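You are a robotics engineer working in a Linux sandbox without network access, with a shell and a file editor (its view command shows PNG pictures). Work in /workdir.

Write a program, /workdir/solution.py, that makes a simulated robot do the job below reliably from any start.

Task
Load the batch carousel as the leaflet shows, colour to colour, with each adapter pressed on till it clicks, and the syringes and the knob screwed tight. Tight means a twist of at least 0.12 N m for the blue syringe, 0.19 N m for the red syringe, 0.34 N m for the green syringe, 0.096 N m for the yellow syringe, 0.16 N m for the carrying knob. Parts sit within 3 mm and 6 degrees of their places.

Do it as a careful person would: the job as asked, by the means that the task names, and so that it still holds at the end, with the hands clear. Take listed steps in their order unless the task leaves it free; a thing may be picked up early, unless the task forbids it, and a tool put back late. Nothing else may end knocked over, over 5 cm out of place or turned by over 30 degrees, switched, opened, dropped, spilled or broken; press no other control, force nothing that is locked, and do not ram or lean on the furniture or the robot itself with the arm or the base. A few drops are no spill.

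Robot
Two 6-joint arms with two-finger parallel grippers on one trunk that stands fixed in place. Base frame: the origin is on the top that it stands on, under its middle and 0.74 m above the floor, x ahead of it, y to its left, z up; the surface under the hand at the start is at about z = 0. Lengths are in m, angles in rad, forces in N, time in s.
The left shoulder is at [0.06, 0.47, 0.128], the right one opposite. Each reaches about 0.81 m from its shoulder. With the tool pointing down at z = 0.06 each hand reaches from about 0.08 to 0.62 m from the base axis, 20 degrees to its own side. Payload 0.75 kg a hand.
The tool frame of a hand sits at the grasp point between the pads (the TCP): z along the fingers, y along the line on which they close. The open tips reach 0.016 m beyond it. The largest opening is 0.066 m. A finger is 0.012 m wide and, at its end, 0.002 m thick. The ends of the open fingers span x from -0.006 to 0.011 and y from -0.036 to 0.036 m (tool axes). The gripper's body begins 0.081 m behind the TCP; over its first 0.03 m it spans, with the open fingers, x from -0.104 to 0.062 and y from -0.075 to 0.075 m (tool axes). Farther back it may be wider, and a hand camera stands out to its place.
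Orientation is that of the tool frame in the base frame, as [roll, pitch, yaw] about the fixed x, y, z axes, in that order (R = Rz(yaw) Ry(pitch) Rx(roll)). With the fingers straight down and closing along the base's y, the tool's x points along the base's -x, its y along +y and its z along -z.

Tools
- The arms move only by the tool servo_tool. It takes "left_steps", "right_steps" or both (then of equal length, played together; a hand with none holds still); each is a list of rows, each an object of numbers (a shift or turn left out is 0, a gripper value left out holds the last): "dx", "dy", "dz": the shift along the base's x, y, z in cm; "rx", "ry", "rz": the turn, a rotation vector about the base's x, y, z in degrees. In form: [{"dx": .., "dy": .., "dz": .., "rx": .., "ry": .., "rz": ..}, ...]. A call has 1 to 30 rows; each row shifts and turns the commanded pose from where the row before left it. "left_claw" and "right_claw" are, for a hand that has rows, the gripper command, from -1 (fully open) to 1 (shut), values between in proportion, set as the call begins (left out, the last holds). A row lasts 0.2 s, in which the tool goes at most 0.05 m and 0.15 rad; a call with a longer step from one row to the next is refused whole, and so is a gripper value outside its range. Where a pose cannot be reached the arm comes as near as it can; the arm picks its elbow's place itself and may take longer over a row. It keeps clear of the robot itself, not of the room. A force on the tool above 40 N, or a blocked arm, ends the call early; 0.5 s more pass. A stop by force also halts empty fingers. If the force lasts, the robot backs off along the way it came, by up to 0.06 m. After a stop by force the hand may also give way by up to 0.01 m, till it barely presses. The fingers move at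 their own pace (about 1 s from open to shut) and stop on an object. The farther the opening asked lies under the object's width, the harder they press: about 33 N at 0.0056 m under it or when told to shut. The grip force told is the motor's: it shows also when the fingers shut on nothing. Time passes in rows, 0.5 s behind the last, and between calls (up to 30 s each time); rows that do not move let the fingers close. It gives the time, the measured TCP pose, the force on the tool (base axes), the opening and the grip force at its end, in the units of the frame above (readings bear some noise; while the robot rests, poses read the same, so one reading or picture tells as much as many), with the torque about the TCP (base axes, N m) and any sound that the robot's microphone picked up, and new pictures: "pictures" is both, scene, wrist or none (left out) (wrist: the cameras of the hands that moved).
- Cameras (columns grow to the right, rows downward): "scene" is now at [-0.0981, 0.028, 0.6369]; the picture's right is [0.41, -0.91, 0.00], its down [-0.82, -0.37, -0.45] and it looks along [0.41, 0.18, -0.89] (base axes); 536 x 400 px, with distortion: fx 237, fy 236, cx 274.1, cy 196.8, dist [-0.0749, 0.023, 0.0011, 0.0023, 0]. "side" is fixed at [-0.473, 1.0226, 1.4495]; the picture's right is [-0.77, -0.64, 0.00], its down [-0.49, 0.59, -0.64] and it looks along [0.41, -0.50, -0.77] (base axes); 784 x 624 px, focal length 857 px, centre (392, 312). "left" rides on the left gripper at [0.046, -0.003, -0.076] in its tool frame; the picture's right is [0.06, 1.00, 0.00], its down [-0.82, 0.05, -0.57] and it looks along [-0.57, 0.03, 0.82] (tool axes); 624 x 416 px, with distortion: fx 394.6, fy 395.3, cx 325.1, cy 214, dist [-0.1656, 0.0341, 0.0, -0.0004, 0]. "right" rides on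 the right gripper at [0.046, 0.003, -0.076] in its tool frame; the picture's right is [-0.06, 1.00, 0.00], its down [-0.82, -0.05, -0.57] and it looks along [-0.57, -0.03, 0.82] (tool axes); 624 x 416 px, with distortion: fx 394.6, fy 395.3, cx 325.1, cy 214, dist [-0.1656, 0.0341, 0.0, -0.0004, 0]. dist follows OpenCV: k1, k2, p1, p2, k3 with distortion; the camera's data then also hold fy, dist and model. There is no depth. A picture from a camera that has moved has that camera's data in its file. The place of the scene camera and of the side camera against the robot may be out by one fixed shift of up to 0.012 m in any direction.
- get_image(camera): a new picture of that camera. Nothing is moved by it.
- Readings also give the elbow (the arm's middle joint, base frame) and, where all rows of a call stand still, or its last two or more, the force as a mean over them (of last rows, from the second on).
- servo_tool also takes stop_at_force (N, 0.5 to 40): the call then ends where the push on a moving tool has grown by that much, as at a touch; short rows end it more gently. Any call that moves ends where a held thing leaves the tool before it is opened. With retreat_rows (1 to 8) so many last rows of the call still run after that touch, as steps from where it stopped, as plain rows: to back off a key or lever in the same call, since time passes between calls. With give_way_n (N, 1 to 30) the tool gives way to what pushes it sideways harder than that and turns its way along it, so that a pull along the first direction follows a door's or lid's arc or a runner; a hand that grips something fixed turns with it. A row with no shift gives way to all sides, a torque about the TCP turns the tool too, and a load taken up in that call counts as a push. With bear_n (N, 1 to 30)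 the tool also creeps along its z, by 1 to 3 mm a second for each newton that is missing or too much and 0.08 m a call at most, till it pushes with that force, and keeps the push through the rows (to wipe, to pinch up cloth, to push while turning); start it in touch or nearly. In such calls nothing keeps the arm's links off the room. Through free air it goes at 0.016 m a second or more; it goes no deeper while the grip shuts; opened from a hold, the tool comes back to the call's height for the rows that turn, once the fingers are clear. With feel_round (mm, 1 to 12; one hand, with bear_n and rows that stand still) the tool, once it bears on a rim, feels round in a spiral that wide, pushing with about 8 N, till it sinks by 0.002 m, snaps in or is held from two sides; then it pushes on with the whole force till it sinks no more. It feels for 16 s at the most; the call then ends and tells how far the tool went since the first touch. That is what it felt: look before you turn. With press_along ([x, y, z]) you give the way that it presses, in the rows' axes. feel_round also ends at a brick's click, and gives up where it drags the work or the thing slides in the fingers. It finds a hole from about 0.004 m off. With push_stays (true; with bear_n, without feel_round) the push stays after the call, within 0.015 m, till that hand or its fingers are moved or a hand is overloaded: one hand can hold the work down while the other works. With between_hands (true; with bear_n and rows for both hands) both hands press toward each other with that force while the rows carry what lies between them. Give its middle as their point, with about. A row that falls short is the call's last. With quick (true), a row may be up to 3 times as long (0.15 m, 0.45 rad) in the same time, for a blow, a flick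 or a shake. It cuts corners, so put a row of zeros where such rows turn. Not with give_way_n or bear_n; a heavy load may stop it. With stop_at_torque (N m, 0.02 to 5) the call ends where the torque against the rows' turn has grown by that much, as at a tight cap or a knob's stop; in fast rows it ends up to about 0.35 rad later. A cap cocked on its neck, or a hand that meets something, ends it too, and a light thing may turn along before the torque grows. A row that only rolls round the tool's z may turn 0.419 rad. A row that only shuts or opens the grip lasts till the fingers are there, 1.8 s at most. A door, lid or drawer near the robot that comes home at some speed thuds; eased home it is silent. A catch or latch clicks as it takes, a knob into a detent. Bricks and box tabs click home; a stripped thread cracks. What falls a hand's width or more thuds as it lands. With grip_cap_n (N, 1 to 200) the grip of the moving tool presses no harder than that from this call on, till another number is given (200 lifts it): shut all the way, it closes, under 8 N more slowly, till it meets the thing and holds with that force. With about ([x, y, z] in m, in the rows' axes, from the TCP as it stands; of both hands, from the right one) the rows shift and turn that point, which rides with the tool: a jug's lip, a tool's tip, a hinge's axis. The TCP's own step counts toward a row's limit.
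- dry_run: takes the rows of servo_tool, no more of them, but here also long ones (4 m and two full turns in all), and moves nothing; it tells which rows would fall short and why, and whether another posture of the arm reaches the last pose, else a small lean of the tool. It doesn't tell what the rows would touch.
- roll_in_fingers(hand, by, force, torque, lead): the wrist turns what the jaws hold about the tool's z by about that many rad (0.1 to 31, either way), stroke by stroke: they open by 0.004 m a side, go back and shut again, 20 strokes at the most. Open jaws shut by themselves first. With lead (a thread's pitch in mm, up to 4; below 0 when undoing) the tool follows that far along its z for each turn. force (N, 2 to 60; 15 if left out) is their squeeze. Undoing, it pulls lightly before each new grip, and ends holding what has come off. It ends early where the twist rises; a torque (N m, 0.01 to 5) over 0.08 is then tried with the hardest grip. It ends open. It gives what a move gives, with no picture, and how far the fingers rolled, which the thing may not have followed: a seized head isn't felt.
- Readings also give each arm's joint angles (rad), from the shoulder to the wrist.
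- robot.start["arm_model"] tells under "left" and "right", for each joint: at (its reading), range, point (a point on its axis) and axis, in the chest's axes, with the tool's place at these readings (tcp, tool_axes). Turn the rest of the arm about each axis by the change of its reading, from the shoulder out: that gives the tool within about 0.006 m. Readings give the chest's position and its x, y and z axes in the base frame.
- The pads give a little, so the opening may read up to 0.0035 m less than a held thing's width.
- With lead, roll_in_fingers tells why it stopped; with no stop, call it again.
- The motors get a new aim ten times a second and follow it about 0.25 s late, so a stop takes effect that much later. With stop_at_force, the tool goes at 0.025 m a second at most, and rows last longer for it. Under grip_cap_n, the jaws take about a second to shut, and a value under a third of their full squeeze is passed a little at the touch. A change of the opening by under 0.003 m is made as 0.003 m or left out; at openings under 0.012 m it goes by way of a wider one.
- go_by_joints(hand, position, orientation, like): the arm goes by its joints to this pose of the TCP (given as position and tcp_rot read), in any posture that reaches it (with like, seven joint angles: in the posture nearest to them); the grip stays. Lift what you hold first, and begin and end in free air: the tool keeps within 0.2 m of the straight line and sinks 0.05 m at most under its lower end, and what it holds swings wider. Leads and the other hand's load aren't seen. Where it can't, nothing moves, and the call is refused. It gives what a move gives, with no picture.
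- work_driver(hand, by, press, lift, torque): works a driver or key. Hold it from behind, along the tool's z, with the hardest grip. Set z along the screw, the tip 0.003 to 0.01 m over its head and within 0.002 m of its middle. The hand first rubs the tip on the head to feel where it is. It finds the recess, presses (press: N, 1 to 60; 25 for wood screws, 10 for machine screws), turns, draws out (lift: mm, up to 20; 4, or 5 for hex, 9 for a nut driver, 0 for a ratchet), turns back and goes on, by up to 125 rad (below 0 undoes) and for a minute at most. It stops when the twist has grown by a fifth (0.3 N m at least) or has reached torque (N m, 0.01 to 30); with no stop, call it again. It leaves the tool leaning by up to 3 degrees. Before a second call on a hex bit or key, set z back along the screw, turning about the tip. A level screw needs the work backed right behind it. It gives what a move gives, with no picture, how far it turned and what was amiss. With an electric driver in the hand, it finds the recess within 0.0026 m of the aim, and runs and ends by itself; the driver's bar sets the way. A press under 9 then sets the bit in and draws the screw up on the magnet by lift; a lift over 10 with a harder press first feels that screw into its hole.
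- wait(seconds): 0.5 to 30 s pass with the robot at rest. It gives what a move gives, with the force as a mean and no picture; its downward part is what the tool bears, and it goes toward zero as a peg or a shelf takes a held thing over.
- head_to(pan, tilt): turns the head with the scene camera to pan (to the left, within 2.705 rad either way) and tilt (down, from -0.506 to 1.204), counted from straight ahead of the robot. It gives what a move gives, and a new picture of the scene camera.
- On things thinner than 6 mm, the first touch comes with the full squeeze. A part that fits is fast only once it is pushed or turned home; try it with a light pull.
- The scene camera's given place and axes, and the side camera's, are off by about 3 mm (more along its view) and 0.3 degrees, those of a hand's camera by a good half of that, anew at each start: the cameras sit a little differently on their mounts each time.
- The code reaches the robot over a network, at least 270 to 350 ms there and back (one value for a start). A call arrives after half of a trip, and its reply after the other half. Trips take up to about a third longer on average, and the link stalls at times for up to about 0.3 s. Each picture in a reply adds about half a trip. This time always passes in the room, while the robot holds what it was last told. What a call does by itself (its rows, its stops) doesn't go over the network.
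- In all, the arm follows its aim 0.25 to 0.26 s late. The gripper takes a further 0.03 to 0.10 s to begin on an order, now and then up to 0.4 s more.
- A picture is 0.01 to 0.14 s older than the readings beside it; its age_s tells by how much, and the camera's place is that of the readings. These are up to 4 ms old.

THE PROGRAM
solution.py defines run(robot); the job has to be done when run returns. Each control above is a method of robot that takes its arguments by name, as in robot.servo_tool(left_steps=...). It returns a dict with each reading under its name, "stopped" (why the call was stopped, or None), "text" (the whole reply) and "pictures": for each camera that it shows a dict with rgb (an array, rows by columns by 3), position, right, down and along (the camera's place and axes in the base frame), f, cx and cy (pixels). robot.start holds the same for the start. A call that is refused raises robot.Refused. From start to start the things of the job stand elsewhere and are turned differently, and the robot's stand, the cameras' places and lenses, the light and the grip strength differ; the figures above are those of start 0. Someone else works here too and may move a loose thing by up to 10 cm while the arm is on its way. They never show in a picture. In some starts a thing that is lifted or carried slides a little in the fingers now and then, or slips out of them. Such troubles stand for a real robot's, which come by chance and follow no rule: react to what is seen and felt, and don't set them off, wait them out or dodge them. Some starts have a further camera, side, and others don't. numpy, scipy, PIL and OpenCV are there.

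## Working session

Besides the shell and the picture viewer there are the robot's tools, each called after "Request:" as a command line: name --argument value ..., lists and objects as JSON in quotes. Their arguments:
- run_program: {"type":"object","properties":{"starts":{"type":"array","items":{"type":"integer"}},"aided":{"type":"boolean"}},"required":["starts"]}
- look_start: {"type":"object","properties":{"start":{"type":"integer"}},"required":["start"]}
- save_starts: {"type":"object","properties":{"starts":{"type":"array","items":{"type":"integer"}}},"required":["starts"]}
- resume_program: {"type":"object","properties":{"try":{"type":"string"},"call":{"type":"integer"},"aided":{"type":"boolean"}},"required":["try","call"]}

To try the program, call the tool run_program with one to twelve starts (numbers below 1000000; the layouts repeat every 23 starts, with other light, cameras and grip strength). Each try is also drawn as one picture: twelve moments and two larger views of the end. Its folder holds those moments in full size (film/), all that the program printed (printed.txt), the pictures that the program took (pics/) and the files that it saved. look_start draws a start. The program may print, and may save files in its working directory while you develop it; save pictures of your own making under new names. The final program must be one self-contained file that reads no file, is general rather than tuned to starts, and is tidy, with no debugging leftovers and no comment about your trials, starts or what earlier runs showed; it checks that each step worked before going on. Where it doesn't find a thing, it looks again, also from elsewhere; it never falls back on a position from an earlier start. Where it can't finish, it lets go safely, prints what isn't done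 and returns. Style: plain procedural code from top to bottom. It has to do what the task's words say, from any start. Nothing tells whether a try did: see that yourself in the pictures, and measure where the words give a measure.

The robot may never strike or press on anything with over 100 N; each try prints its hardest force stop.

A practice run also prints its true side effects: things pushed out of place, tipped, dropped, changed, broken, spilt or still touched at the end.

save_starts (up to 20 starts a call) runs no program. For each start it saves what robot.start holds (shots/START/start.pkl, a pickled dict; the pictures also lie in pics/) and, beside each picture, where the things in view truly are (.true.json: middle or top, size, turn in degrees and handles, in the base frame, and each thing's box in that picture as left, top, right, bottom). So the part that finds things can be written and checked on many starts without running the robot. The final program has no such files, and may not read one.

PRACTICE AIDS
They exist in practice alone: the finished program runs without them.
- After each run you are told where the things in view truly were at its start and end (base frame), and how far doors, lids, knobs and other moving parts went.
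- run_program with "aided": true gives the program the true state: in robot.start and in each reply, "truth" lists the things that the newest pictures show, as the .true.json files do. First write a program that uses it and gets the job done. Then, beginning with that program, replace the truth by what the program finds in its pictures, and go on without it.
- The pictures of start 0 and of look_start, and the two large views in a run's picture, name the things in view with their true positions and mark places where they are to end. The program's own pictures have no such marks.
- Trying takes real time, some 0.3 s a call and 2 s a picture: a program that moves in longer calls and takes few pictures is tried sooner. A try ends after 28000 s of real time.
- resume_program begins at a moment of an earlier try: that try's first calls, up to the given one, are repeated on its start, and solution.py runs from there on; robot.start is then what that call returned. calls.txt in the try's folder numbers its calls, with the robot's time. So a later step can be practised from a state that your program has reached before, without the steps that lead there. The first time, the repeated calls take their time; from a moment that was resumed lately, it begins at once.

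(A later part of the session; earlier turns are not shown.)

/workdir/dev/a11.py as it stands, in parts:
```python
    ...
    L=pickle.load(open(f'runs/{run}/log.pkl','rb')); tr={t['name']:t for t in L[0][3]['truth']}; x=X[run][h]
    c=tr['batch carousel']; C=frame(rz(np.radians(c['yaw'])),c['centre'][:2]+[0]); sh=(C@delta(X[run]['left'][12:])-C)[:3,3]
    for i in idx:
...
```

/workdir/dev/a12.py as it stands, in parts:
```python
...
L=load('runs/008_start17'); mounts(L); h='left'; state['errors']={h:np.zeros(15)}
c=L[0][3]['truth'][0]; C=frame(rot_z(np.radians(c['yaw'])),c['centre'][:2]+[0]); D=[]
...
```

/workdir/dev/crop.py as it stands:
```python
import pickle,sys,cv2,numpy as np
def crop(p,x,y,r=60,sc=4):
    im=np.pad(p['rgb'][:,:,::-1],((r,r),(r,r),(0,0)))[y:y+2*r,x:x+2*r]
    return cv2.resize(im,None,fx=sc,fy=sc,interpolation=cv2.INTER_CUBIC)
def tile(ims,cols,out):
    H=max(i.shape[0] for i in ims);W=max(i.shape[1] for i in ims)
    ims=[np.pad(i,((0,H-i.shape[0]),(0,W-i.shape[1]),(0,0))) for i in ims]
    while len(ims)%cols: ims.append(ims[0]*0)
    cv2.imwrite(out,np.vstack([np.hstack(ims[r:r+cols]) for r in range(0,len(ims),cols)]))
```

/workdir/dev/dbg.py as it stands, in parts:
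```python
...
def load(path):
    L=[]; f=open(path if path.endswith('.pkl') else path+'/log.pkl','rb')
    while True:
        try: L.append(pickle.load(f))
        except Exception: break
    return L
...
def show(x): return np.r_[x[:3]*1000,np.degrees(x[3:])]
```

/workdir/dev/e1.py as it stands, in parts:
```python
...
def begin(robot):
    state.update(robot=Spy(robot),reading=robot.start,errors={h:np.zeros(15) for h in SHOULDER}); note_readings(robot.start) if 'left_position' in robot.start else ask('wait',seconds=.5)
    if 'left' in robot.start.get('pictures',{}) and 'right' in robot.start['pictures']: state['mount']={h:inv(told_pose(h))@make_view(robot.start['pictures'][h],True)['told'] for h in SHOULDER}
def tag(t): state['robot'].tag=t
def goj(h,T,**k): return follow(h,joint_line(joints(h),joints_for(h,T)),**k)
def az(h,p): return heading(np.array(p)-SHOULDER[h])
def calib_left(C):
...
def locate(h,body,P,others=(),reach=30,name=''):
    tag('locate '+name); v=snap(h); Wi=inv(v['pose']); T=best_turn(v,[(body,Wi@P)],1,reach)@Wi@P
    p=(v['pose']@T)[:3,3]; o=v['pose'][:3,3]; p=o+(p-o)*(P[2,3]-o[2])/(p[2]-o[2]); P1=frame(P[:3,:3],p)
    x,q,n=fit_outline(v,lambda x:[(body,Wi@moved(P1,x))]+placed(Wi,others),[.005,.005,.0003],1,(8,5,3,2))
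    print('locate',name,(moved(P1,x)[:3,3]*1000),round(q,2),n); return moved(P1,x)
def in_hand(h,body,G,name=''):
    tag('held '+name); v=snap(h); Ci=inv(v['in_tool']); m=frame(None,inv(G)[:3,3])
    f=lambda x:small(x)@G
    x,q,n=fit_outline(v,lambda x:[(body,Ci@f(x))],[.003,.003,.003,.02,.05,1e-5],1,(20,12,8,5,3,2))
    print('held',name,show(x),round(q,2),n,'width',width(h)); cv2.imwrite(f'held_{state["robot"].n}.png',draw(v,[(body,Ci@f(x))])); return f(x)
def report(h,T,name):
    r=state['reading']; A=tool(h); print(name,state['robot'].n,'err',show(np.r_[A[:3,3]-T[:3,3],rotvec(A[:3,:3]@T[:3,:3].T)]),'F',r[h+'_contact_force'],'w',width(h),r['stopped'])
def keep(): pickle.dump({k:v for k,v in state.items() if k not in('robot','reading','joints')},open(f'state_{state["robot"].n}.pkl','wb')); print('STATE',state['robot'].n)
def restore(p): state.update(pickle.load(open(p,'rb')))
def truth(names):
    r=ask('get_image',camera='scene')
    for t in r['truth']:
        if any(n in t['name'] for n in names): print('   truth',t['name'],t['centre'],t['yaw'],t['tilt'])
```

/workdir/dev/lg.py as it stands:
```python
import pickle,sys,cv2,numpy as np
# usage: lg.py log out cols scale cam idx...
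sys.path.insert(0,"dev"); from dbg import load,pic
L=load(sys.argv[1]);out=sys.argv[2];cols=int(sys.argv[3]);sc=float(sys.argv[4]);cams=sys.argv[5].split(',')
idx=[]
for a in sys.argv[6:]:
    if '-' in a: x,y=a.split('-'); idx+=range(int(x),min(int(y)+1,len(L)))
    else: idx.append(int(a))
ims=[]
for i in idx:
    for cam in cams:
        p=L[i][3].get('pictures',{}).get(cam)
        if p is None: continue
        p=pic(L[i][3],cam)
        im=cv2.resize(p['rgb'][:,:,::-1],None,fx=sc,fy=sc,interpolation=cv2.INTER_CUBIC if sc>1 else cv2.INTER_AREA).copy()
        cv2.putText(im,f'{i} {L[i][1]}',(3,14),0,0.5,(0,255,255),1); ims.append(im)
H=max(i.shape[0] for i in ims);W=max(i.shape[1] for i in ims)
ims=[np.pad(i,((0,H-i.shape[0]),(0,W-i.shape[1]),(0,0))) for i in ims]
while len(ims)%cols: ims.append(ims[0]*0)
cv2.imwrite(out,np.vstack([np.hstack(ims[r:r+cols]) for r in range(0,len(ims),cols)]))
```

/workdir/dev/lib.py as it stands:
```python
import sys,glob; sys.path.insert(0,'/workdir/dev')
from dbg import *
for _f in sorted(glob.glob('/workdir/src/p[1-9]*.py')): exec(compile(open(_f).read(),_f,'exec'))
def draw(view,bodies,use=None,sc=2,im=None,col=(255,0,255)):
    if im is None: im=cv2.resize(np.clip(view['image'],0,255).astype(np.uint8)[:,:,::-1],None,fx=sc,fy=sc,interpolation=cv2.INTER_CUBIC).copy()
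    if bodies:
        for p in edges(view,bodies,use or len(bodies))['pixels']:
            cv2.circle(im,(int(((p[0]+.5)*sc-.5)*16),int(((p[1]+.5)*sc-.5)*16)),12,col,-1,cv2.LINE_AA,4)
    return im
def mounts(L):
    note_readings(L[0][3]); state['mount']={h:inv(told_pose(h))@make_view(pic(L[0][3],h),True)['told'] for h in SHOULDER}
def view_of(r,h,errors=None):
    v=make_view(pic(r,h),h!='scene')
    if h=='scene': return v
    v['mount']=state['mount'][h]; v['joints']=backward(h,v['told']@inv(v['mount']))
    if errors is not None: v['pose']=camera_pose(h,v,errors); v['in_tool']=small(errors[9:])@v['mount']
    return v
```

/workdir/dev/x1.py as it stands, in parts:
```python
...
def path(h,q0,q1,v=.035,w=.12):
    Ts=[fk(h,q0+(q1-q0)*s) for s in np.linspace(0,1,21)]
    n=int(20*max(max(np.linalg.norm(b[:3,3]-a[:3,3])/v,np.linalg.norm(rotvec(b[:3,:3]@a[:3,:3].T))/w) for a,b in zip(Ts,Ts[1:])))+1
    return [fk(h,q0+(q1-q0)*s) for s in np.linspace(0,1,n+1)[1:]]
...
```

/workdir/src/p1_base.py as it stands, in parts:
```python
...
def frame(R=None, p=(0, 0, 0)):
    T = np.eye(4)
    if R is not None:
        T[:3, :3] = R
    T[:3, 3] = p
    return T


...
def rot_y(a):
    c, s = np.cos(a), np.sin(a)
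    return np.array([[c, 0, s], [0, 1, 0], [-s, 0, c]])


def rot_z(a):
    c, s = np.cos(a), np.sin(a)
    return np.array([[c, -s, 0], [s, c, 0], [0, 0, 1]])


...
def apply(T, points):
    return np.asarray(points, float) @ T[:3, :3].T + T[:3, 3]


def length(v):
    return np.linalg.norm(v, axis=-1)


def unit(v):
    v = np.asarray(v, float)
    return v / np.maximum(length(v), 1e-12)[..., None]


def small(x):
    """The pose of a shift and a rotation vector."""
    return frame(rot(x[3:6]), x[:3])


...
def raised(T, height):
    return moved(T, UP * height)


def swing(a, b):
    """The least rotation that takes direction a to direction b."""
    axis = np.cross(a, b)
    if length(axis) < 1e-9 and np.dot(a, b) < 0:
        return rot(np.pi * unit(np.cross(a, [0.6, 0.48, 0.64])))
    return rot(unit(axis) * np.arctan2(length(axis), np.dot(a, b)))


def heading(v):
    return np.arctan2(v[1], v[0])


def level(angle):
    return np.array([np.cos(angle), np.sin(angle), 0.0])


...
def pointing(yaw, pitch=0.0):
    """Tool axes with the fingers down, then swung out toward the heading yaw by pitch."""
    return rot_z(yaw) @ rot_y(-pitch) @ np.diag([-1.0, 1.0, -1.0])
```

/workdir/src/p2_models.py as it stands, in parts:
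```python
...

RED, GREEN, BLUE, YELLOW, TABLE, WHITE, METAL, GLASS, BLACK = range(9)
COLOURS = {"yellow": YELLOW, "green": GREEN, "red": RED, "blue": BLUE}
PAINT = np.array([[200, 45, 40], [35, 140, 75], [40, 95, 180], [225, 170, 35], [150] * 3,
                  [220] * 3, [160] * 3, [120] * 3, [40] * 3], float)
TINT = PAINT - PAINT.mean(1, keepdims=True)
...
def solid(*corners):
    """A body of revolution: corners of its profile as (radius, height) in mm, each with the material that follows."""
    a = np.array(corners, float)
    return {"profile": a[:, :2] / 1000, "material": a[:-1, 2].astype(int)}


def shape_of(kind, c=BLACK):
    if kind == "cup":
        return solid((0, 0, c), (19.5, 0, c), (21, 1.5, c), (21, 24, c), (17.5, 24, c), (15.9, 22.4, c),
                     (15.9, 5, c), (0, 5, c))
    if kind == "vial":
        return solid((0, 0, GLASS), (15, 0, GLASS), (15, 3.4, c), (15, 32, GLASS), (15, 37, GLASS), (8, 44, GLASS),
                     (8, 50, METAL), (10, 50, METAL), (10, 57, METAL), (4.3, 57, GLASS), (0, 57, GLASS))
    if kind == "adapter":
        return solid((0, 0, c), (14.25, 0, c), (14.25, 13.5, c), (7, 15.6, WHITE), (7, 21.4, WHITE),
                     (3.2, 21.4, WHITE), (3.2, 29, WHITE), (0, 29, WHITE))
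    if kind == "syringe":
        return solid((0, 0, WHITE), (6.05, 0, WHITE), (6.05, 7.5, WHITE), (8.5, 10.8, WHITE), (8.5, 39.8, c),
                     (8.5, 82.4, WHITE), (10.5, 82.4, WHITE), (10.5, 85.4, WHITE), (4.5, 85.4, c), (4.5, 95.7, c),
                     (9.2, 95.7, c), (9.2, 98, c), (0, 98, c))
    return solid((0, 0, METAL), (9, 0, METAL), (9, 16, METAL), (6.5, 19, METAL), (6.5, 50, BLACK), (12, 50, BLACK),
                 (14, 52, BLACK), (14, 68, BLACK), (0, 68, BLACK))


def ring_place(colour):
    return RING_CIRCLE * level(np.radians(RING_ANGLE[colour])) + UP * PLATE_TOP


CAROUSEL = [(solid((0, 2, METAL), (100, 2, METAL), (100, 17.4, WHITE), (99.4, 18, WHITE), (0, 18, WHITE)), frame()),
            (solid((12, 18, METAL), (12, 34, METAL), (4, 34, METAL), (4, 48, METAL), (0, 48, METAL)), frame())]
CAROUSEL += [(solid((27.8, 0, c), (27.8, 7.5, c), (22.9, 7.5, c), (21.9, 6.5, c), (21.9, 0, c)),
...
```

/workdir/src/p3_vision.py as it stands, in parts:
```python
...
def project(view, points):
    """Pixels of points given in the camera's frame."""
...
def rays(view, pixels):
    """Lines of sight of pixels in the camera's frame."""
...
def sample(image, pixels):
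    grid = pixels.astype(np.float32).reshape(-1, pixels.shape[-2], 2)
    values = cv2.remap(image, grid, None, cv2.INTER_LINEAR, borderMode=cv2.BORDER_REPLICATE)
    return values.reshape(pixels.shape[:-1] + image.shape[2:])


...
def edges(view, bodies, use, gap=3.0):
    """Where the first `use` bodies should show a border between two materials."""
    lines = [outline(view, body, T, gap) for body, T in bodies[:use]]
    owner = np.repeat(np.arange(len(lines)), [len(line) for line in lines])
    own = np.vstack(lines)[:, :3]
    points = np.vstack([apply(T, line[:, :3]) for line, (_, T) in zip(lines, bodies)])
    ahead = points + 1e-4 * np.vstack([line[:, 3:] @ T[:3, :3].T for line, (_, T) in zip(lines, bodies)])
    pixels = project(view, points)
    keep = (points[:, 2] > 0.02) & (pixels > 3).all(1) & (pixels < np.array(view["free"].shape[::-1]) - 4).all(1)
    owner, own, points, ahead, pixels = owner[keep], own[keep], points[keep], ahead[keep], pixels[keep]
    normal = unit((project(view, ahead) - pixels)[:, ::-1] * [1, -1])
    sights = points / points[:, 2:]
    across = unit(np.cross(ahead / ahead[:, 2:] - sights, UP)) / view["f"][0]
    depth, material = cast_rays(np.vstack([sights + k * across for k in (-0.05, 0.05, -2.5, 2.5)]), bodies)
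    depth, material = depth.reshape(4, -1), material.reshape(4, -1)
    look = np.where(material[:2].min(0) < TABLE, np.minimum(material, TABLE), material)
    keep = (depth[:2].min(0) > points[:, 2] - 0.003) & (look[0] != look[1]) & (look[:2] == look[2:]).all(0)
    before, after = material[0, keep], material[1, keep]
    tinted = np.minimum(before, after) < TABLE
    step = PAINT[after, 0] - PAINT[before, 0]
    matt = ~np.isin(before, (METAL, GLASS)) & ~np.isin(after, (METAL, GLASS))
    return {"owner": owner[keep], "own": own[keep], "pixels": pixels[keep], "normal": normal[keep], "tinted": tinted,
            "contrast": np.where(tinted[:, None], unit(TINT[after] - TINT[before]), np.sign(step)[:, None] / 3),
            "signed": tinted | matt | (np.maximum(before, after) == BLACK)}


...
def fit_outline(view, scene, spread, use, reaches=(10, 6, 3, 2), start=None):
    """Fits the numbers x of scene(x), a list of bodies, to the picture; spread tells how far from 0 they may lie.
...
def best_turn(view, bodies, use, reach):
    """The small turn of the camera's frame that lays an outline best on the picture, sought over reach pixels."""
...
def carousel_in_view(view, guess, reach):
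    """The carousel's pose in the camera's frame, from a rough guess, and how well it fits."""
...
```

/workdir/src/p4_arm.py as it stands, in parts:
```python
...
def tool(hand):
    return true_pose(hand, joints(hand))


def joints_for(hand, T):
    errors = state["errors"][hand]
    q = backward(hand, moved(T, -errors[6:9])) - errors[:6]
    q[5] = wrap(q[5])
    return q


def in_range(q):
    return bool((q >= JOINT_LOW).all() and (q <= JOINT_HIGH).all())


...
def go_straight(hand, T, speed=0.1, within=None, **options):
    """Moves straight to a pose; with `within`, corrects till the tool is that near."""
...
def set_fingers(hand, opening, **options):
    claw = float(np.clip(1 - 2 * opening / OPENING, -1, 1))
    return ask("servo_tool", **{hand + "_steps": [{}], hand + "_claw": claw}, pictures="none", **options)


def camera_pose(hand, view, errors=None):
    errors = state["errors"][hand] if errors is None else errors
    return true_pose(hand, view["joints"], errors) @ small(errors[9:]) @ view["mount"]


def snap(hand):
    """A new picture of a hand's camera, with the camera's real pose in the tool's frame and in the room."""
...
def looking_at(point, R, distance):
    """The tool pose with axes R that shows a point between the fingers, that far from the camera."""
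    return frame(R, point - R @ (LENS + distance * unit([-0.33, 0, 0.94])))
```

View /workdir/v/m.png

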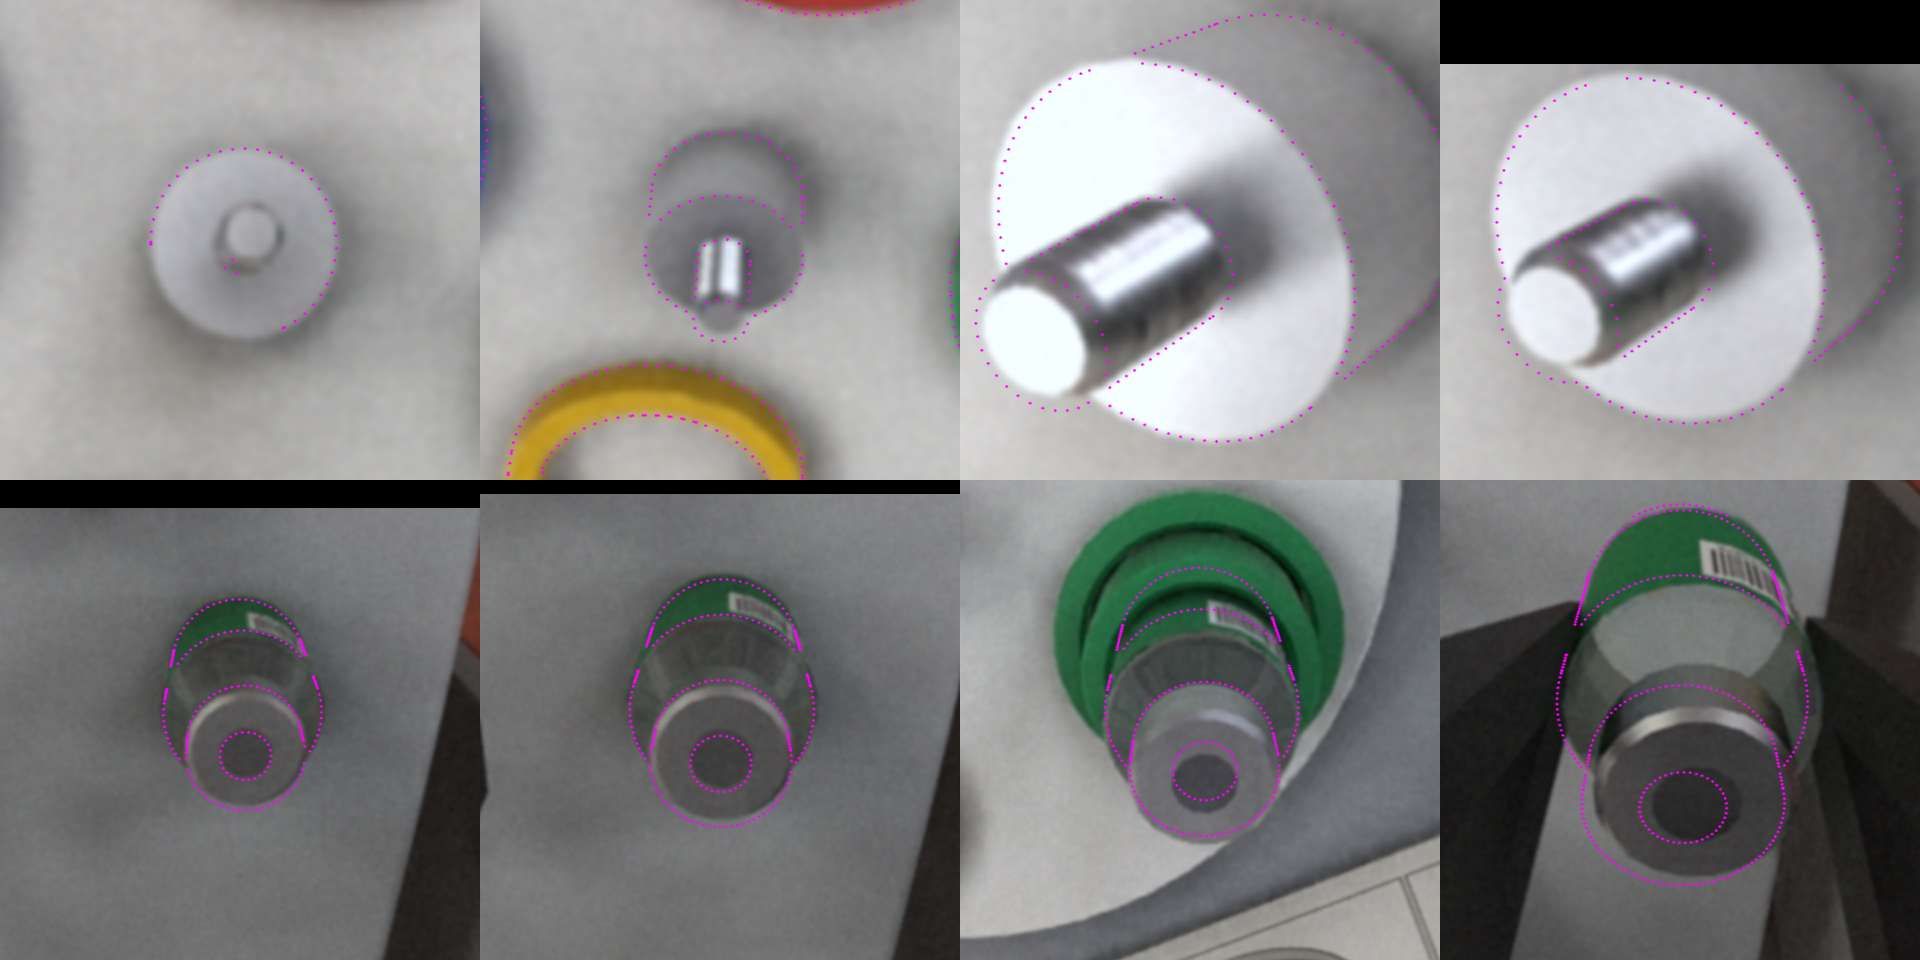

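```bash
cd /workdir; python3 - <<'E'
s=open('src/p2_models.py').read()
s=s.replace("GLASS, BLACK = range(9)","GLASS, RUBBER, BLACK = range(10)").replace("[120] * 3, [40] * 3]","[120] * 3, [100] * 3, [40] * 3]")
s=s.replace("""(15, 3.4, c), (15, 32, GLASS), (15, 37, GLASS), (8, 44, GLASS),
                     (8, 50, METAL), (10, 50, METAL), (10, 57, METAL), (4.3, 57, GLASS), (0, 57, GLASS))""","""(15, 3, c), (15, 33, GLASS), (15, 38, GLASS), (8, 45, GLASS),
                     (8, 49.5, GLASS), (10, 49.5, GLASS), (10, 56, GLASS), (9, 57, METAL), (4.3, 57, RUBBER),
                     (0, 57, RUBBER))""")
s=s.replace("(4, 48, METAL), (0, 48, METAL)","(4, 47, METAL), (3, 48, METAL), (0, 48, METAL)")
open('src/p2_models.py','w').write(s)
s=open('src/p3_vision.py').read()
s=s.replace("""    before, after = material[0, keep]""","""    keep &= (material[:2].min(0) < TABLE) | (material[:2] != GLASS).all(0)
    before, after = material[0, keep]""")
s=s.replace("""    matt = ~np.isin(before, (METAL, GLASS)) & ~np.isin(after, (METAL, GLASS))
""","")
s=s.replace("tinted | matt | (np.maximum(before, after) == BLACK)","tinted | ((before != METAL) & (after != METAL)) | (np.maximum(before, after) >= RUBBER)")
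open('src/p3_vision.py','w').write(s)
E
cat >> dev/e1.py <<'E'
def calib_right():
    h='right'; C=state['C']; c=C[:3,3]+UP*.024; a=az(h,c); D=[]
    goj(h,frame(pointing(a),[.28,-.15,.25]))
    for daz,tilt,spin in ((0,42,0),(-15,45,60),(0,55,0),(12,45,-60)):
        R=pointing(a+np.radians(daz),np.radians(tilt-19.3)); R=rot(R@unit([-.33,0,.94])*np.radians(spin))@R
        for d in np.arange(.3,.6,.02):
            T=looking_at(c,R,d)
            if in_range(joints_for(h,T)): break
        else: print('unreachable'); continue
        goj(h,T); tag('cal'); v=snap(h); T,q=carousel_in_view(v,inv(v['pose'])@C,60); print('R',d,q)
        if q>.7: D.append(({k:v[k] for k in('joints','mount')},T))
    sig=np.r_[.02,.006,.006,.05,.05,.05,.008,.008,.003,[.002]*3,[.003]*3]
    def res(x,pr=True):
        y=x*sig; R=np.array([six(inv(C)@camera_pose(h,v,y)@T) for v,T in D])
        return np.r_[(R/([.0008]*3+[.004]*3)).ravel(),x] if pr else R
    s=least_squares(res,np.zeros(15)); y=s.x*sig; state['errors'][h]=y
    print('cal',len(D),show(np.sqrt((res(s.x,False)**2).mean(0))),np.degrees(y[:6]),y[6:9]*1000,show(y[9:15]))
    goj(h,frame(pointing(a),[.28,-.15,.25]))
def lying(p,a,mid,tilt=0):
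    R=rot_z(a)@rot_y(np.pi/2-tilt); return frame(R,np.array(p)-R[:,2]*mid)
def locate_lying(h,body,P,mid,reach=30,name=''):
    tag('locate '+name); v=snap(h); Wi=inv(v['pose']); T=best_turn(v,[(body,Wi@P)],1,reach)@Wi@P
    p=apply(v['pose']@T,UP*mid); o=v['pose'][:3,3]; p=o+(p-o)*(apply(P,UP*mid)[2]-o[2])/(p[2]-o[2]); a=heading(P[:3,2]); t=np.arcsin(P[2,2])
    f=lambda x:lying(p+x[:3],a+x[3],mid,t+x[4])
    x,q,n=fit_outline(v,lambda x:[(body,Wi@f(x))],[.005,.005,.002,.1,.05],1,(12,8,5,3,2))
    print('locate',name,(p+x[:3])*1000,np.degrees([a+x[3],t+x[4]]),round(q,2),n); cv2.imwrite(f'loc_{state["robot"].n}.png',draw(v,[(body,Wi@f(x))])); return f(x)
def stack(h,col,tr):
    C=state['C']; ring=apply(C,ring_place(col))
    for kind,name,gz,seat,over in (('cup',' vial cup',.026,0,.0075),('vial',' vial',.040,.005,.019),('adapter',' vial adapter',.018,.0525,.0095)):
        body=shape_of(kind,COLOURS[col]); P=frame(None,tr[col+name]['centre'][:2]+[0]); R=pointing(az(h,P[:3,3]))
        goj(h,frame(R,P[:3,3]+UP*.16)); go_straight(h,frame(R,P[:3,3]+UP*(gz+.05)))
        P=locate(h,body,P,reach=60,name=kind); T=frame(R,P[:3,3]+UP*gz)
        go_straight(h,raised(T,.01)); go_straight(h,T,within=.0012); G=inv(tool(h))@P
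        set_fingers(h,0); go_straight(h,raised(T,.13)); G=in_hand(h,body,G,kind)
        R=pointing(az(h,ring)); R=swing(R@G[:3,2],UP)@R; T=frame(R,ring+UP*seat-R@G[:3,3])
        goj(h,frame(R,[*T[:2,3],.17])); go_straight(h,raised(T,over+.008),within=.0008)
        go_straight(h,raised(T,-.002),speed=.03); report(h,T,'down'); print(state['reading'].get('heard'))
        for k in range(5):
            if kind!='adapter' or state['reading'].get('heard'): break
            go_straight(h,raised(tool(h),-.004),speed=.03); report(h,T,'more'); print(state['reading'].get('heard'))
        set_fingers(h,.066); go_straight(h,frame(R,[*T[:2,3],.17]))
    truth([col+' vial'])
E
python3 - <<'E'
import sys; sys.path.insert(0,'/workdir/dev')
import os; os.chdir('/workdir')
from a12 import *
v=view_of(L[30][3],h,E); o=v['pose'][:3,3]
for px,z in (((273,283),.014),((265,325),.009)):
    d=v['pose'][:3,:3]@rays(v,px); print(o+d*(z-o[2])/d[2]*1,(o+d*(z-o[2])/d[2])*1000)
E
cat > solution.py <<'E'
import sys; sys.path.insert(0,'/workdir/dev')
from e1 import *
def run(robot):
    begin(robot); h='left'
    tr={t['name']:t for t in robot.start['truth']}; c=tr['batch carousel']
    goj('right',frame(pointing(0),[.3,-.4,.25]))
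    calib_left(frame(rot_z(np.radians(c['yaw'])),c['centre'][:2]+[0])); C=state['C']
    k=np.array(KNOB); tag('knob')
    goj(h,frame(pointing(az(h,k)),k+UP*.15))
    for yaw,pitch,d in ((0,-15,.16),(40,10,.16),(80,-15,.16)):
        goj(h,looking_at(k,pointing(az(h,k)+np.radians(yaw),np.radians(pitch)),d)); snap(h)
    goj(h,frame(pointing(az(h,k)),k+UP*.15))
    stack(h,'green',tr); goj(h,frame(pointing(0),[.28,.44,.25]))
    calib_right(); keep()
    h='right'; t=tr['green syringe']; body=shape_of('syringe',GREEN); P=lying(t['centre'],np.radians(t['yaw']+270),.049)
    R=pointing(heading(P[:3,2])+np.pi); p=apply(P,UP*.028)
    goj(h,frame(R,p+UP*.15)); P=locate_lying(h,body,P,.049,60,'syr')
    R=pointing(heading(P[:3,2])+np.pi); p=apply(P,UP*.028); T=frame(R,[p[0],p[1],.0185])
    go_straight(h,raised(T,.06)); P=locate_lying(h,body,P,.049,20,'syr'); set_fingers(h,.034)
    R=pointing(heading(P[:3,2])+np.pi); p=apply(P,UP*.028); T=frame(R,[p[0],p[1],.0185])
    go_straight(h,raised(T,.012)); go_straight(h,T,speed=.05,within=.0012); report(h,T,'at'); G=inv(tool(h))@P
    set_fingers(h,0); report(h,T,'shut'); go_straight(h,raised(T,.16)); G=in_hand(h,body,G,'syr'); state['GR']=G; keep()
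E
```

```text
cal [5.84 5.42 2.33 0.32 0.12 0.88] [-0.    0.03 -0.07  1.97 -1.09 -3.21] [-0.   -0.   -0.68] [-1.16 -1.64 -2.83  0.14 -0.01 -0.01]
[0.13 0.12 0.01] [130.55 116.17  14.  ]
[0.14 0.06 0.01] [137.22  56.75   9.  ]
```

```bash
cd /workdir; sed -i 's/np.array(KNOB)/np.array([.134,.087,.012])/' solution.py
```

```text
(no output)
```

Request:
run_program --starts '[17]' --aided true

```text
start 17: the program ran to its end; ended at 237 s after 108 calls; force stops 0; side effects: tc syringe green is still touched; picture: runs/009_start17/film.png
truly, at the start (base frame, m): batch carousel middle [0.362, 0.224, 0.024], turned -1.0 degrees; blue vial cup middle [0.302, 0.377, 0.012], turned 177.0 degrees; blue vial middle [0.208, 0.292, 0.029], turned -136.0 degrees; red vial cup middle [0.311, 0.444, 0.012], turned -176.0 degrees; red vial middle [0.399, 0.378, 0.029], turned -111.0 degrees; green vial cup middle [0.107, 0.296, 0.012], turned 111.0 degrees; green vial middle [0.367, 0.479, 0.029], turned 105.0 degrees; yellow vial cup middle [0.193, 0.216, 0.012], turned -76.0 degrees; yellow vial middle [0.237, 0.366, 0.029], turned -150.0 degrees; blue vial adapter middle [0.579, -0.101, 0.015], turned 72.0 degrees; blue syringe middle [0.358, 0.036, 0.012], turned 123.0 degrees; red vial adapter middle [0.327, -0.076, 0.015], turned -158.0 degrees; red syringe middle [0.148, -0.041, 0.009], turned -47.0 degrees; green vial adapter middle [0.302, -0.002, 0.015], turned 68.0 degrees; green syringe middle [0.348, -0.033, 0.009], turned -81.0 degrees; yellow vial adapter middle [0.176, 0.098, 0.015], turned 169.0 degrees
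truly, at the end (base frame, m): batch carousel middle [0.362, 0.224, 0.024], turned -1.0 degrees; blue vial cup middle [0.302, 0.377, 0.012], turned 177.0 degrees; blue vial middle [0.208, 0.292, 0.029], turned -136.0 degrees; red vial cup middle [0.311, 0.444, 0.012], turned -176.0 degrees; red vial middle [0.399, 0.378, 0.029], turned -111.0 degrees; green vial cup middle [0.41, 0.269, 0.03], turned 156.0 degrees; green vial middle [0.41, 0.269, 0.052], turned 76.0 degrees; yellow vial cup middle [0.193, 0.216, 0.012], turned -76.0 degrees; yellow vial middle [0.237, 0.366, 0.029], turned -150.0 degrees; blue vial adapter middle [0.579, -0.101, 0.015], turned 72.0 degrees; blue syringe middle [0.358, 0.036, 0.012], turned 123.0 degrees; red vial adapter middle [0.327, -0.076, 0.015], turned -158.0 degrees; red syringe middle [0.148, -0.041, 0.009], turned -47.0 degrees; green vial adapter middle [0.41, 0.269, 0.086], turned 103.0 degrees; green syringe middle [0.355, -0.031, 0.17], turned -81.0 degrees; yellow vial adapter middle [0.176, 0.098, 0.015], turned 169.0 degrees
cal 7 [0.4  0.2  0.16 0.07 0.13 0.03] [ 0.    0.05 -0.09  1.99 -1.08 -3.21] [-0.   -0.   -0.62] [-1.27 -1.64 -2.67  0.14  0.   -0.01]
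locate cup [113.57 298.67  -0.43] 0.95 156
held cup [-1.35 -0.05  0.38 -0.09  0.47  0.  ] 0.98 146 width 0.0403
down 42 err [-0.08  0.87 -0.21  0.01  0.03 -0.06] F [-3.5, 1.6, 1.1] w 0.0403 None
None
locate vial [372.75 482.94   0.01] 0.5 111
held vial [ 1.35  0.06 -4.24  0.05  0.92 -0.  ] 0.87 102 width 0.0283
down 62 err [-0.65 -0.92  1.18 -0.27 -0.25  0.12] F [-7.2, 3.0, 0.1] w 0.0283 None
None
locate adapter [312.42   3.03   0.35] 0.99 145
held adapter [ 0.52  1.68 -0.51  0.04  0.22  0.  ] 0.92 157 width 0.0276
down 79 err [ 0.84 -0.85  6.34 -0.44 -0.8  -0.5 ] F [-4.1, 1.5, 5.1] w 0.0276 None
None
more 80 err [ 1.83 -1.18  2.24 -0.3  -0.76 -0.52] F [-8.6, 5.6, 6.1] w 0.0276 None
snap
   truth green vial cup [0.41, 0.269, 0.03] 156.0 0
   truth green vial [0.41, 0.269, 0.052] 76.0 0
   truth green vial adapter [0.41, 0.269, 0.086] 103.0 3
R 0.34 0.8918918918918919
R 0.3 0.8928571428571429
R 0.3 0.8958333333333334
R 0.3 0.8707592891760905
cal 4 [0.28 0.19 0.11 0.03 0.08 0.09] [ 0.73 -0.05 -0.11 -0.23  0.05 -0.71] [13.71  2.29  0.23] [-0.99  0.73  0.31 -0.03  0.11 -0.  ]
STATE 94
locate syr [356.93 -28.77  10.1 ] [-170.04   -0.36] 1.0 93
locate syr [357.04 -29.14  10.1 ] [-170.17    0.38] 0.98 65
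at 105 err [-1.9   0.38 -0.93 -0.11  0.04 -0.21] F [-1.0, -0.8, -0.9] w 0.034 None
shut 106 err [-2.3  -0.22 -0.93 -0.29  0.12 -0.21] F [-3.7, -5.7, 0.1] w 0.0156 None
held syr [ 0.78  0.37 -1.72 -0.01 -0.79  0.  ] 0.77 145 width 0.0156
STATE 108
```

```bash
cd /workdir; python3 dev/lg.py runs/009_start17/log.pkl v/m.png 3 1 left,right 17-24 85-88 98-108
```

```text
(no output)
```

View /workdir/v/m.png

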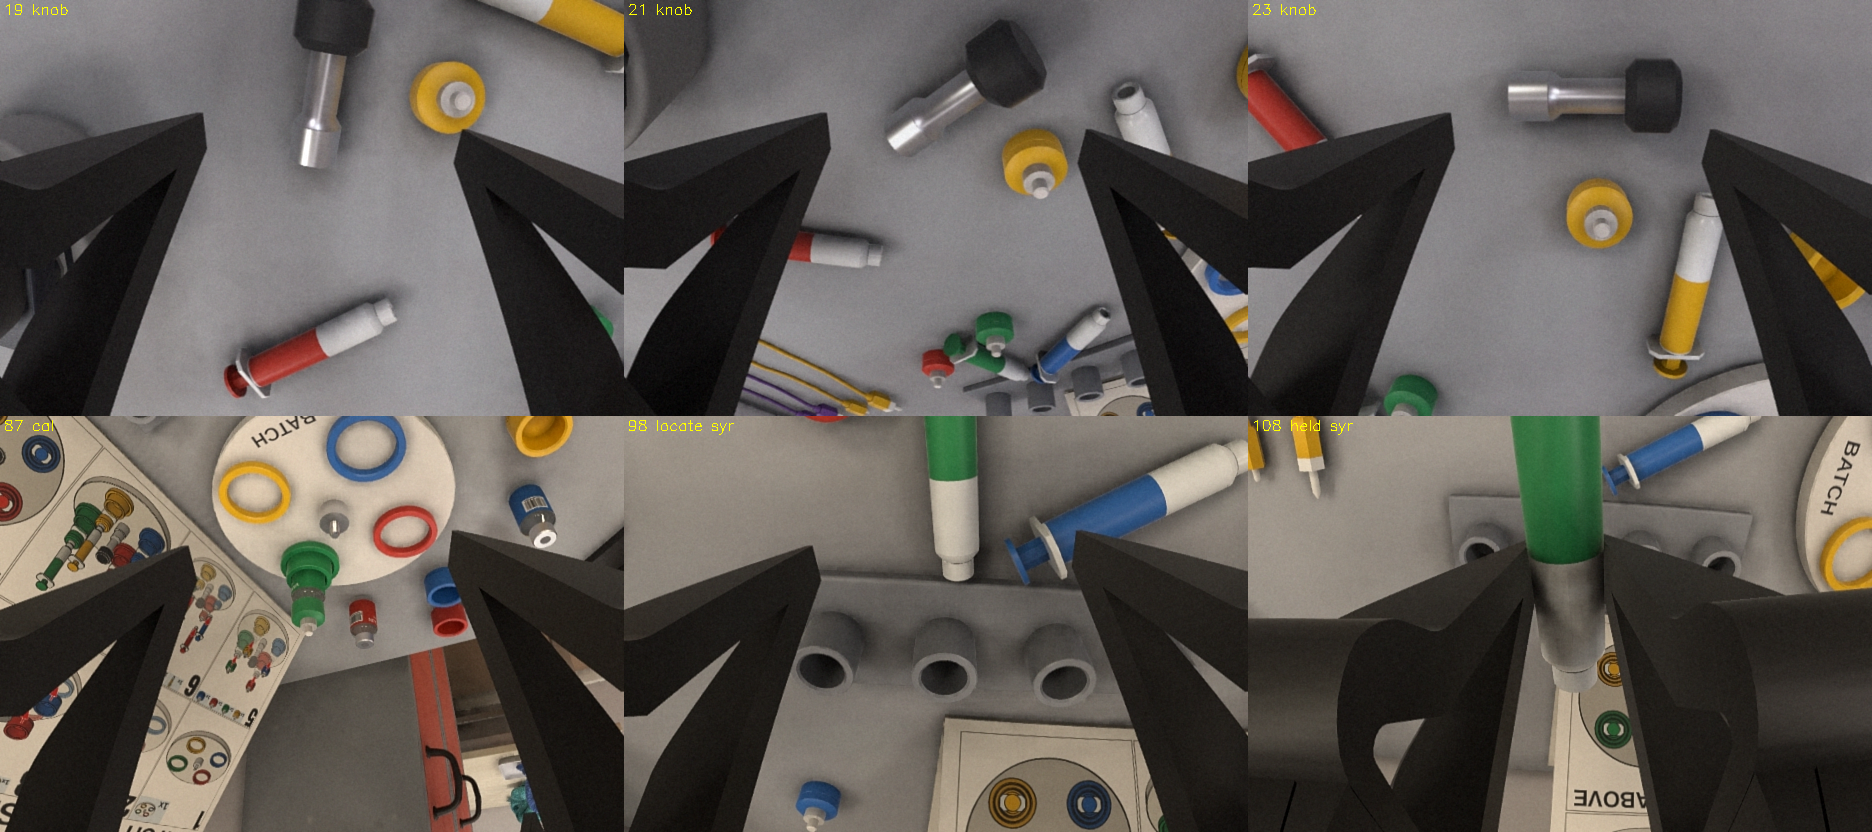

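```bash
cd /workdir; cat > dev/a13.py <<'E'
import sys; sys.path.insert(0,'dev')
from e1 import *
from crop import tile
L=load('runs/009_start17'); mounts(L); restore('runs/009_start17/state_94.pkl'); E=state['errors']['left']
V=[view_of(L[i][3],'left',E) for i in (19,21,23)]
def hit(v,px,z):
    o=v['pose'][:3,3]; d=v['pose'][:3,:3]@rays(v,px); return o+d*(z-o[2])/d[2]
a=hit(V[2],(259,96),.009); b=hit(V[2],(434,96),.0145); print(a*1000,b*1000,length(b-a))
body=solid((0, 0, METAL), (7.5, 0, METAL), (7.5, 17, METAL), (6.5, 21, METAL), (6.5, 46, BLACK), (11, 46, BLACK),(14, 49, BLACK), (14, 64, BLACK), (11,67,BLACK),(0, 67, BLACK))
def model(g):
    r0,z1,z2,r1,z3,r2,R,z4,z5,r3,Lk=g
    return solid((0, 0, METAL), (r0, 0, METAL), (r0, z1, METAL), (r1, z2, METAL), (r1, z3, BLACK), (r2, z3, BLACK),(R, z4, BLACK), (R, z5, BLACK), (r3,Lk,BLACK),(0, Lk, BLACK))
P=frame(swing(UP,b-a),a); g=[7.5,17,21,6.5,46,11,14,49,64,11,67]
ims=[]
for v in V:
    eye=inv(inv(v['pose'])@P)[:3,3]; u=unit(np.cross(UP,eye)); sc=9
    A,Bz=np.meshgrid(np.arange(-22,22,1/sc),np.arange(75,-6,-1/sc))
    im=np.clip(sample(v['image'],project(v,apply(inv(v['pose'])@P,(A[...,None]*u+Bz[...,None]*UP)/1000)))*1.3,0,255).astype(np.uint8)[:,:,::-1].copy()
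    for zz in range(0,75,5): cv2.line(im,(0,int((75-zz)*sc)),(40,int((75-zz)*sc)),(0,255,255)); cv2.putText(im,str(zz),(2,int((75-zz)*sc)-2),0,.4,(0,255,255))
    for rr in range(-20,21,5): cv2.line(im,(int((rr+22)*sc),0),(int((rr+22)*sc),im.shape[0]),(0,255,255))
    ims.append(im)
tile(ims,3,'v/m.png')
E
python3 dev/a13.py
```

```text
[136.63  58.08   9.  ] [129.93 128.55  14.5 ] 0.0710025326841428
```

View /workdir/v/m.png

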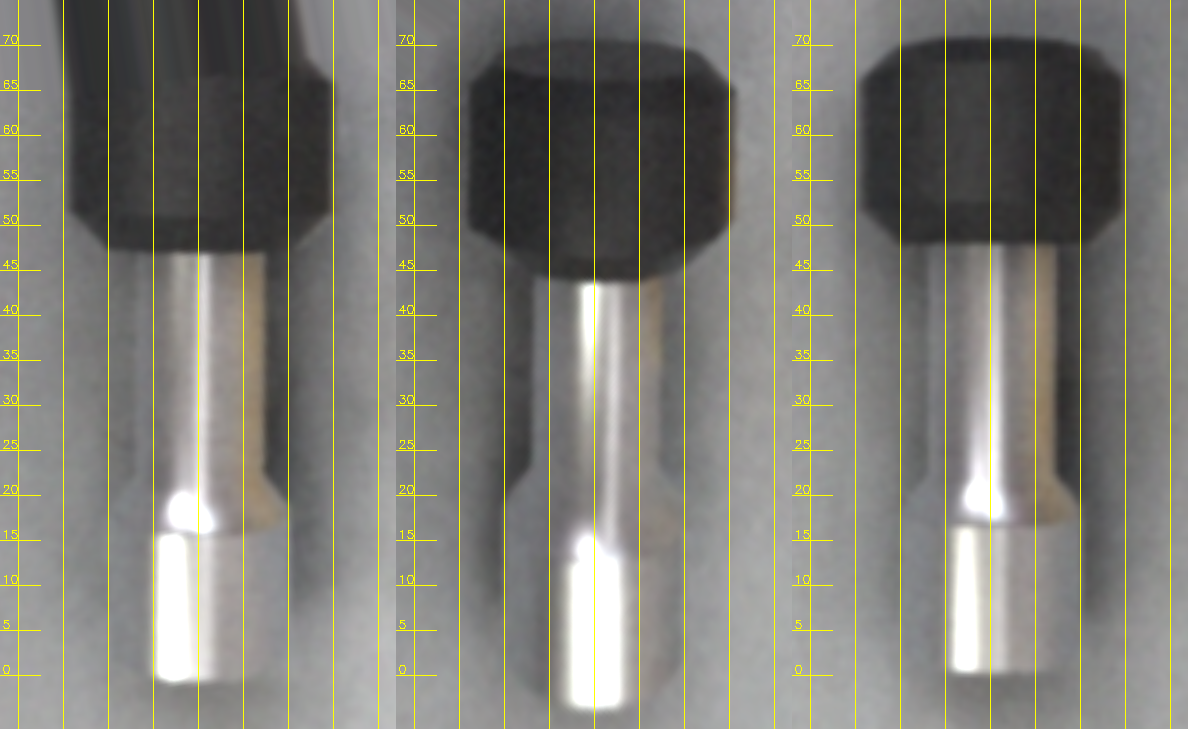

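```bash
cd /workdir; python3 - <<'E'
s=open('src/p2_models.py').read()
a=s.index("    return solid((0, 0, METAL), (9, 0"); b=s.index("\n\n\ndef ring_place")
s=s[:a]+"""    return solid((0, 0, METAL), (10, 0, METAL), (10, 17.5, METAL), (7, 21.5, METAL), (7, 48, BLACK), (11, 48, BLACK),
                 (14.5, 51.5, BLACK), (14.5, 66, BLACK), (12, 69.5, BLACK), (0, 69.5, BLACK))"""+s[b:]
open('src/p2_models.py','w').write(s)
E
cat >> dev/e1.py <<'E'
def plan_meet(G,gz):
    best=None
    for x in (.25,.32):
      for y in (-.05,.0,.05):
        for hd in (60,80,100,120):
          for el in (35,45,55):
            a=level(np.radians(hd))*np.cos(np.radians(el))+UP*np.sin(np.radians(el))
            zr=unit(-UP+a*a[2]); s=np.sign(G[0,2]); TR=frame(np.column_stack([s*a,np.cross(zr,s*a),zr]),[x,y,.22]); P=TR@G
            for f in (1,-1):
                zl=-P[:3,2]; yl=unit(np.cross(np.cross(zl,zr),zl))*f; TL=frame(np.column_stack([np.cross(yl,zl),yl,zl]),apply(P,UP*gz))
                qs=[joints_for('right',TR),joints_for('left',TL),joints_for('left',TL@frame(None,[0,0,-.08]))]
                m=min(min((q-JOINT_LOW).min(),(JOINT_HIGH-q).min()) for q in qs)
                if best is None or m>best[0]: best=(m,TR,TL,(x,y,hd,el,f),qs)
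    print('meet',best[0],best[3],best[4][0],best[4][1]); return best[1],best[2]
def handover(body,GR,gz,opening):
    TR,TL=plan_meet(GR,gz); goj('right',TR); goj('right',TR); h='left'
    P=tool('right')@GR; rel=inv(TR@GR)@TL; back=frame(None,[0,0,-.07])
    goj(h,P@rel@back); report(h,P@rel@back,'front')
    for d in (.035,0):
        tag('meet'); v=snap(h); Wi=inv(v['pose']); mid=frame(None,UP*.06); f=lambda x:P@mid@small(x)@inv(mid)
        x,q,n=fit_outline(v,lambda x:[(body,Wi@f(x))],[.005,.005,.005,.02,.02,1e-5],1,(20,12,8,5,3,2)); print('meet',show(x),q,n); P=f(x)
        cv2.imwrite(f'meet_{state["robot"].n}.png',draw(v,[(body,Wi@P)]))
        if d==0: set_fingers(h,opening)
        T=P@rel@frame(None,[0,0,-d]); go_straight(h,T,speed=.06,within=.001); report(h,T,'in')
    snap(h); keep(); set_fingers(h,0); report(h,T,'shut'); G=inv(tool(h))@P; snap(h)
    set_fingers('right',.05); report(h,T,'given'); go_straight('right',tool('right')@frame(None,[0,0,-.07])); goj('right',frame(pointing(.5),[.28,-.3,.25]))
    return in_hand(h,body,G)
E
cat > solution.py <<'E'
import sys; sys.path.insert(0,'/workdir/dev')
from e1 import *
def run(robot):
    begin(robot); restore('/workdir/runs/009_start17/state_108.pkl'); h='left'
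    body=shape_of('syringe',GREEN); C=state['C']
    G=handover(body,state['GR'],.086,.045); state['G']=G; print('G',show(six(G)))
    ring=apply(C,ring_place('green')); R=pointing(az(h,ring)+np.radians(140)); R=swing(R@G[:3,2],UP)@R; T=frame(R,ring+UP*(.0525+.029)-R@G[:3,3])
    goj(h,raised(T,.06)); G=in_hand(h,body,G); keep()
    R=swing(R@G[:3,2],UP)@R; T=frame(R,ring+UP*(.0525+.029)-R@G[:3,3]); state['T']=T
    go_straight(h,raised(T,.006),within=.0008); report(h,T,'over'); tag('over'); snap(h); keep()
    for d in (-.001,-.003,-.005,-.008):
        go_straight(h,raised(T,d),speed=.03); report(h,T,'down'); print(state['reading'].get('heard')); keep()
    snap(h); truth(['green'])
E
```

```text
(no output)
```

Request:
resume_program --try "009_start17" --call 108 --aided true

```text
start 17: the program ran to its end; ended at 306 s after 37 calls; force stops 0; side effects: tc syringe green is still touched; picture: runs/010_start17/film.png
truly, at the start (base frame, m): batch carousel middle [0.362, 0.224, 0.024], turned -1.0 degrees; blue vial cup middle [0.302, 0.377, 0.012], turned 177.0 degrees; blue vial middle [0.208, 0.292, 0.029], turned -136.0 degrees; red vial cup middle [0.311, 0.444, 0.012], turned -176.0 degrees; red vial middle [0.399, 0.378, 0.029], turned -111.0 degrees; green vial cup middle [0.107, 0.296, 0.012], turned 111.0 degrees; green vial middle [0.367, 0.479, 0.029], turned 105.0 degrees; yellow vial cup middle [0.193, 0.216, 0.012], turned -76.0 degrees; yellow vial middle [0.237, 0.366, 0.029], turned -150.0 degrees; blue vial adapter middle [0.579, -0.101, 0.015], turned 72.0 degrees; blue syringe middle [0.358, 0.036, 0.012], turned 123.0 degrees; red vial adapter middle [0.327, -0.076, 0.015], turned -158.0 degrees; red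 syringe middle [0.148, -0.041, 0.009], turned -47.0 degrees; green vial adapter middle [0.302, -0.002, 0.015], turned 68.0 degrees; green syringe middle [0.348, -0.033, 0.009], turned -81.0 degrees; yellow vial adapter middle [0.176, 0.098, 0.015], turned 169.0 degrees
truly, at the end (base frame, m): batch carousel middle [0.362, 0.224, 0.024], turned -1.0 degrees; blue vial cup middle [0.302, 0.377, 0.012], turned 177.0 degrees; blue vial middle [0.208, 0.292, 0.029], turned -136.0 degrees; red vial cup middle [0.311, 0.444, 0.012], turned -176.0 degrees; red vial middle [0.399, 0.378, 0.029], turned -111.0 degrees; green vial cup middle [0.409, 0.27, 0.03], turned 156.0 degrees; green vial middle [0.41, 0.27, 0.051], turned 75.0 degrees; yellow vial cup middle [0.193, 0.216, 0.012], turned -76.0 degrees; yellow vial middle [0.237, 0.366, 0.029], turned -150.0 degrees; blue vial adapter middle [0.579, -0.101, 0.015], turned 72.0 degrees; blue syringe middle [0.358, 0.036, 0.012], turned 123.0 degrees; red vial adapter middle [0.327, -0.076, 0.015], turned -158.0 degrees; red syringe middle [0.148, -0.041, 0.009], turned -47.0 degrees; green vial adapter middle [0.41, 0.27, 0.085], turned 102.0 degrees; green syringe middle [0.41, 0.271, 0.144], turned -69.0 degrees; yellow vial adapter middle [0.176, 0.098, 0.015], turned 169.0 degrees
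meet 0.8264150965907922 (0.25, -0.05, 120, 55, 1) [0.81 0.1  1.76 1.02 1.17 1.5 ] [-1.29  0.15  1.39  0.13  1.03 -1.8 ]
front 3 err [ 0.35 -1.87 -7.77  1.55 -0.4   0.44] F [1.8, -9.2, 6.8] w 0.0655 None
meet [ 2.11  0.99 -0.4   0.01  0.01 -0.  ] 0.4727272727272727 110
in 9 err [ 1.05 -0.61  0.84 -0.28 -0.25 -0.  ] F [0.8, -6.6, 3.1] w 0.0655 None
meet [-0.35  0.06  1.13 -0.07 -0.27 -0.  ] 0.48299319727891155 147
in 16 err [ 2.19  1.18 -1.86  0.23  0.19  0.58] F [-0.8, -0.3, -0.6] w 0.0446 None
STATE 17
shut 18 err [ 1.68  0.87 -1.55  0.12  0.14  0.52] F [0.4, 0.3, -0.3] w 0.0158 None
given 20 err [ 1.88  0.98 -1.35  0.12  0.14  0.64] F [0.4, 0.5, 0.0] w 0.0158 None
held  [ 0.15  1.35  0.42 -0.05 -0.57  0.  ] 0.44 150 width 0.0158
G [  1.59   0.35  85.11 126.55 127.82   0.48]
held  [-0.12  0.12  0.82  0.06 -0.03  0.  ] 0.56 193 width 0.0158
STATE 25
over 30 err [-0.43 -0.45  6.79 -0.23  0.35 -0.37] F [-1.6, 0.5, 0.4] w 0.0158 None
STATE 31
down 32 err [-0.79 -1.33 -1.09  0.36 -0.31  0.04] F [1.6, -1.0, -1.4] w 0.0158 None
None
STATE 32
down 33 err [ 0.06 -0.76 -1.88 -0.43 -0.02 -0.04] F [5.0, -4.3, 6.4] w 0.0158 None
None
STATE 33
down 34 err [-0.62 -0.89 -2.34 -0.06 -0.08 -0.15] F [7.0, -4.7, 8.5] w 0.0158 None
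None
STATE 34
down 35 err [ 0.26  0.43 -2.91 -0.52 -0.65 -0.  ] F [4.0, -1.9, 11.8] w 0.0158 None
None
STATE 35
   truth green vial cup [0.409, 0.27, 0.03] 156.0 0
   truth green vial [0.41, 0.27, 0.051] 75.0 1
   truth green vial adapter [0.41, 0.27, 0.085] 102.0 1
   truth green syringe [0.41, 0.271, 0.144] -69.0 1
```

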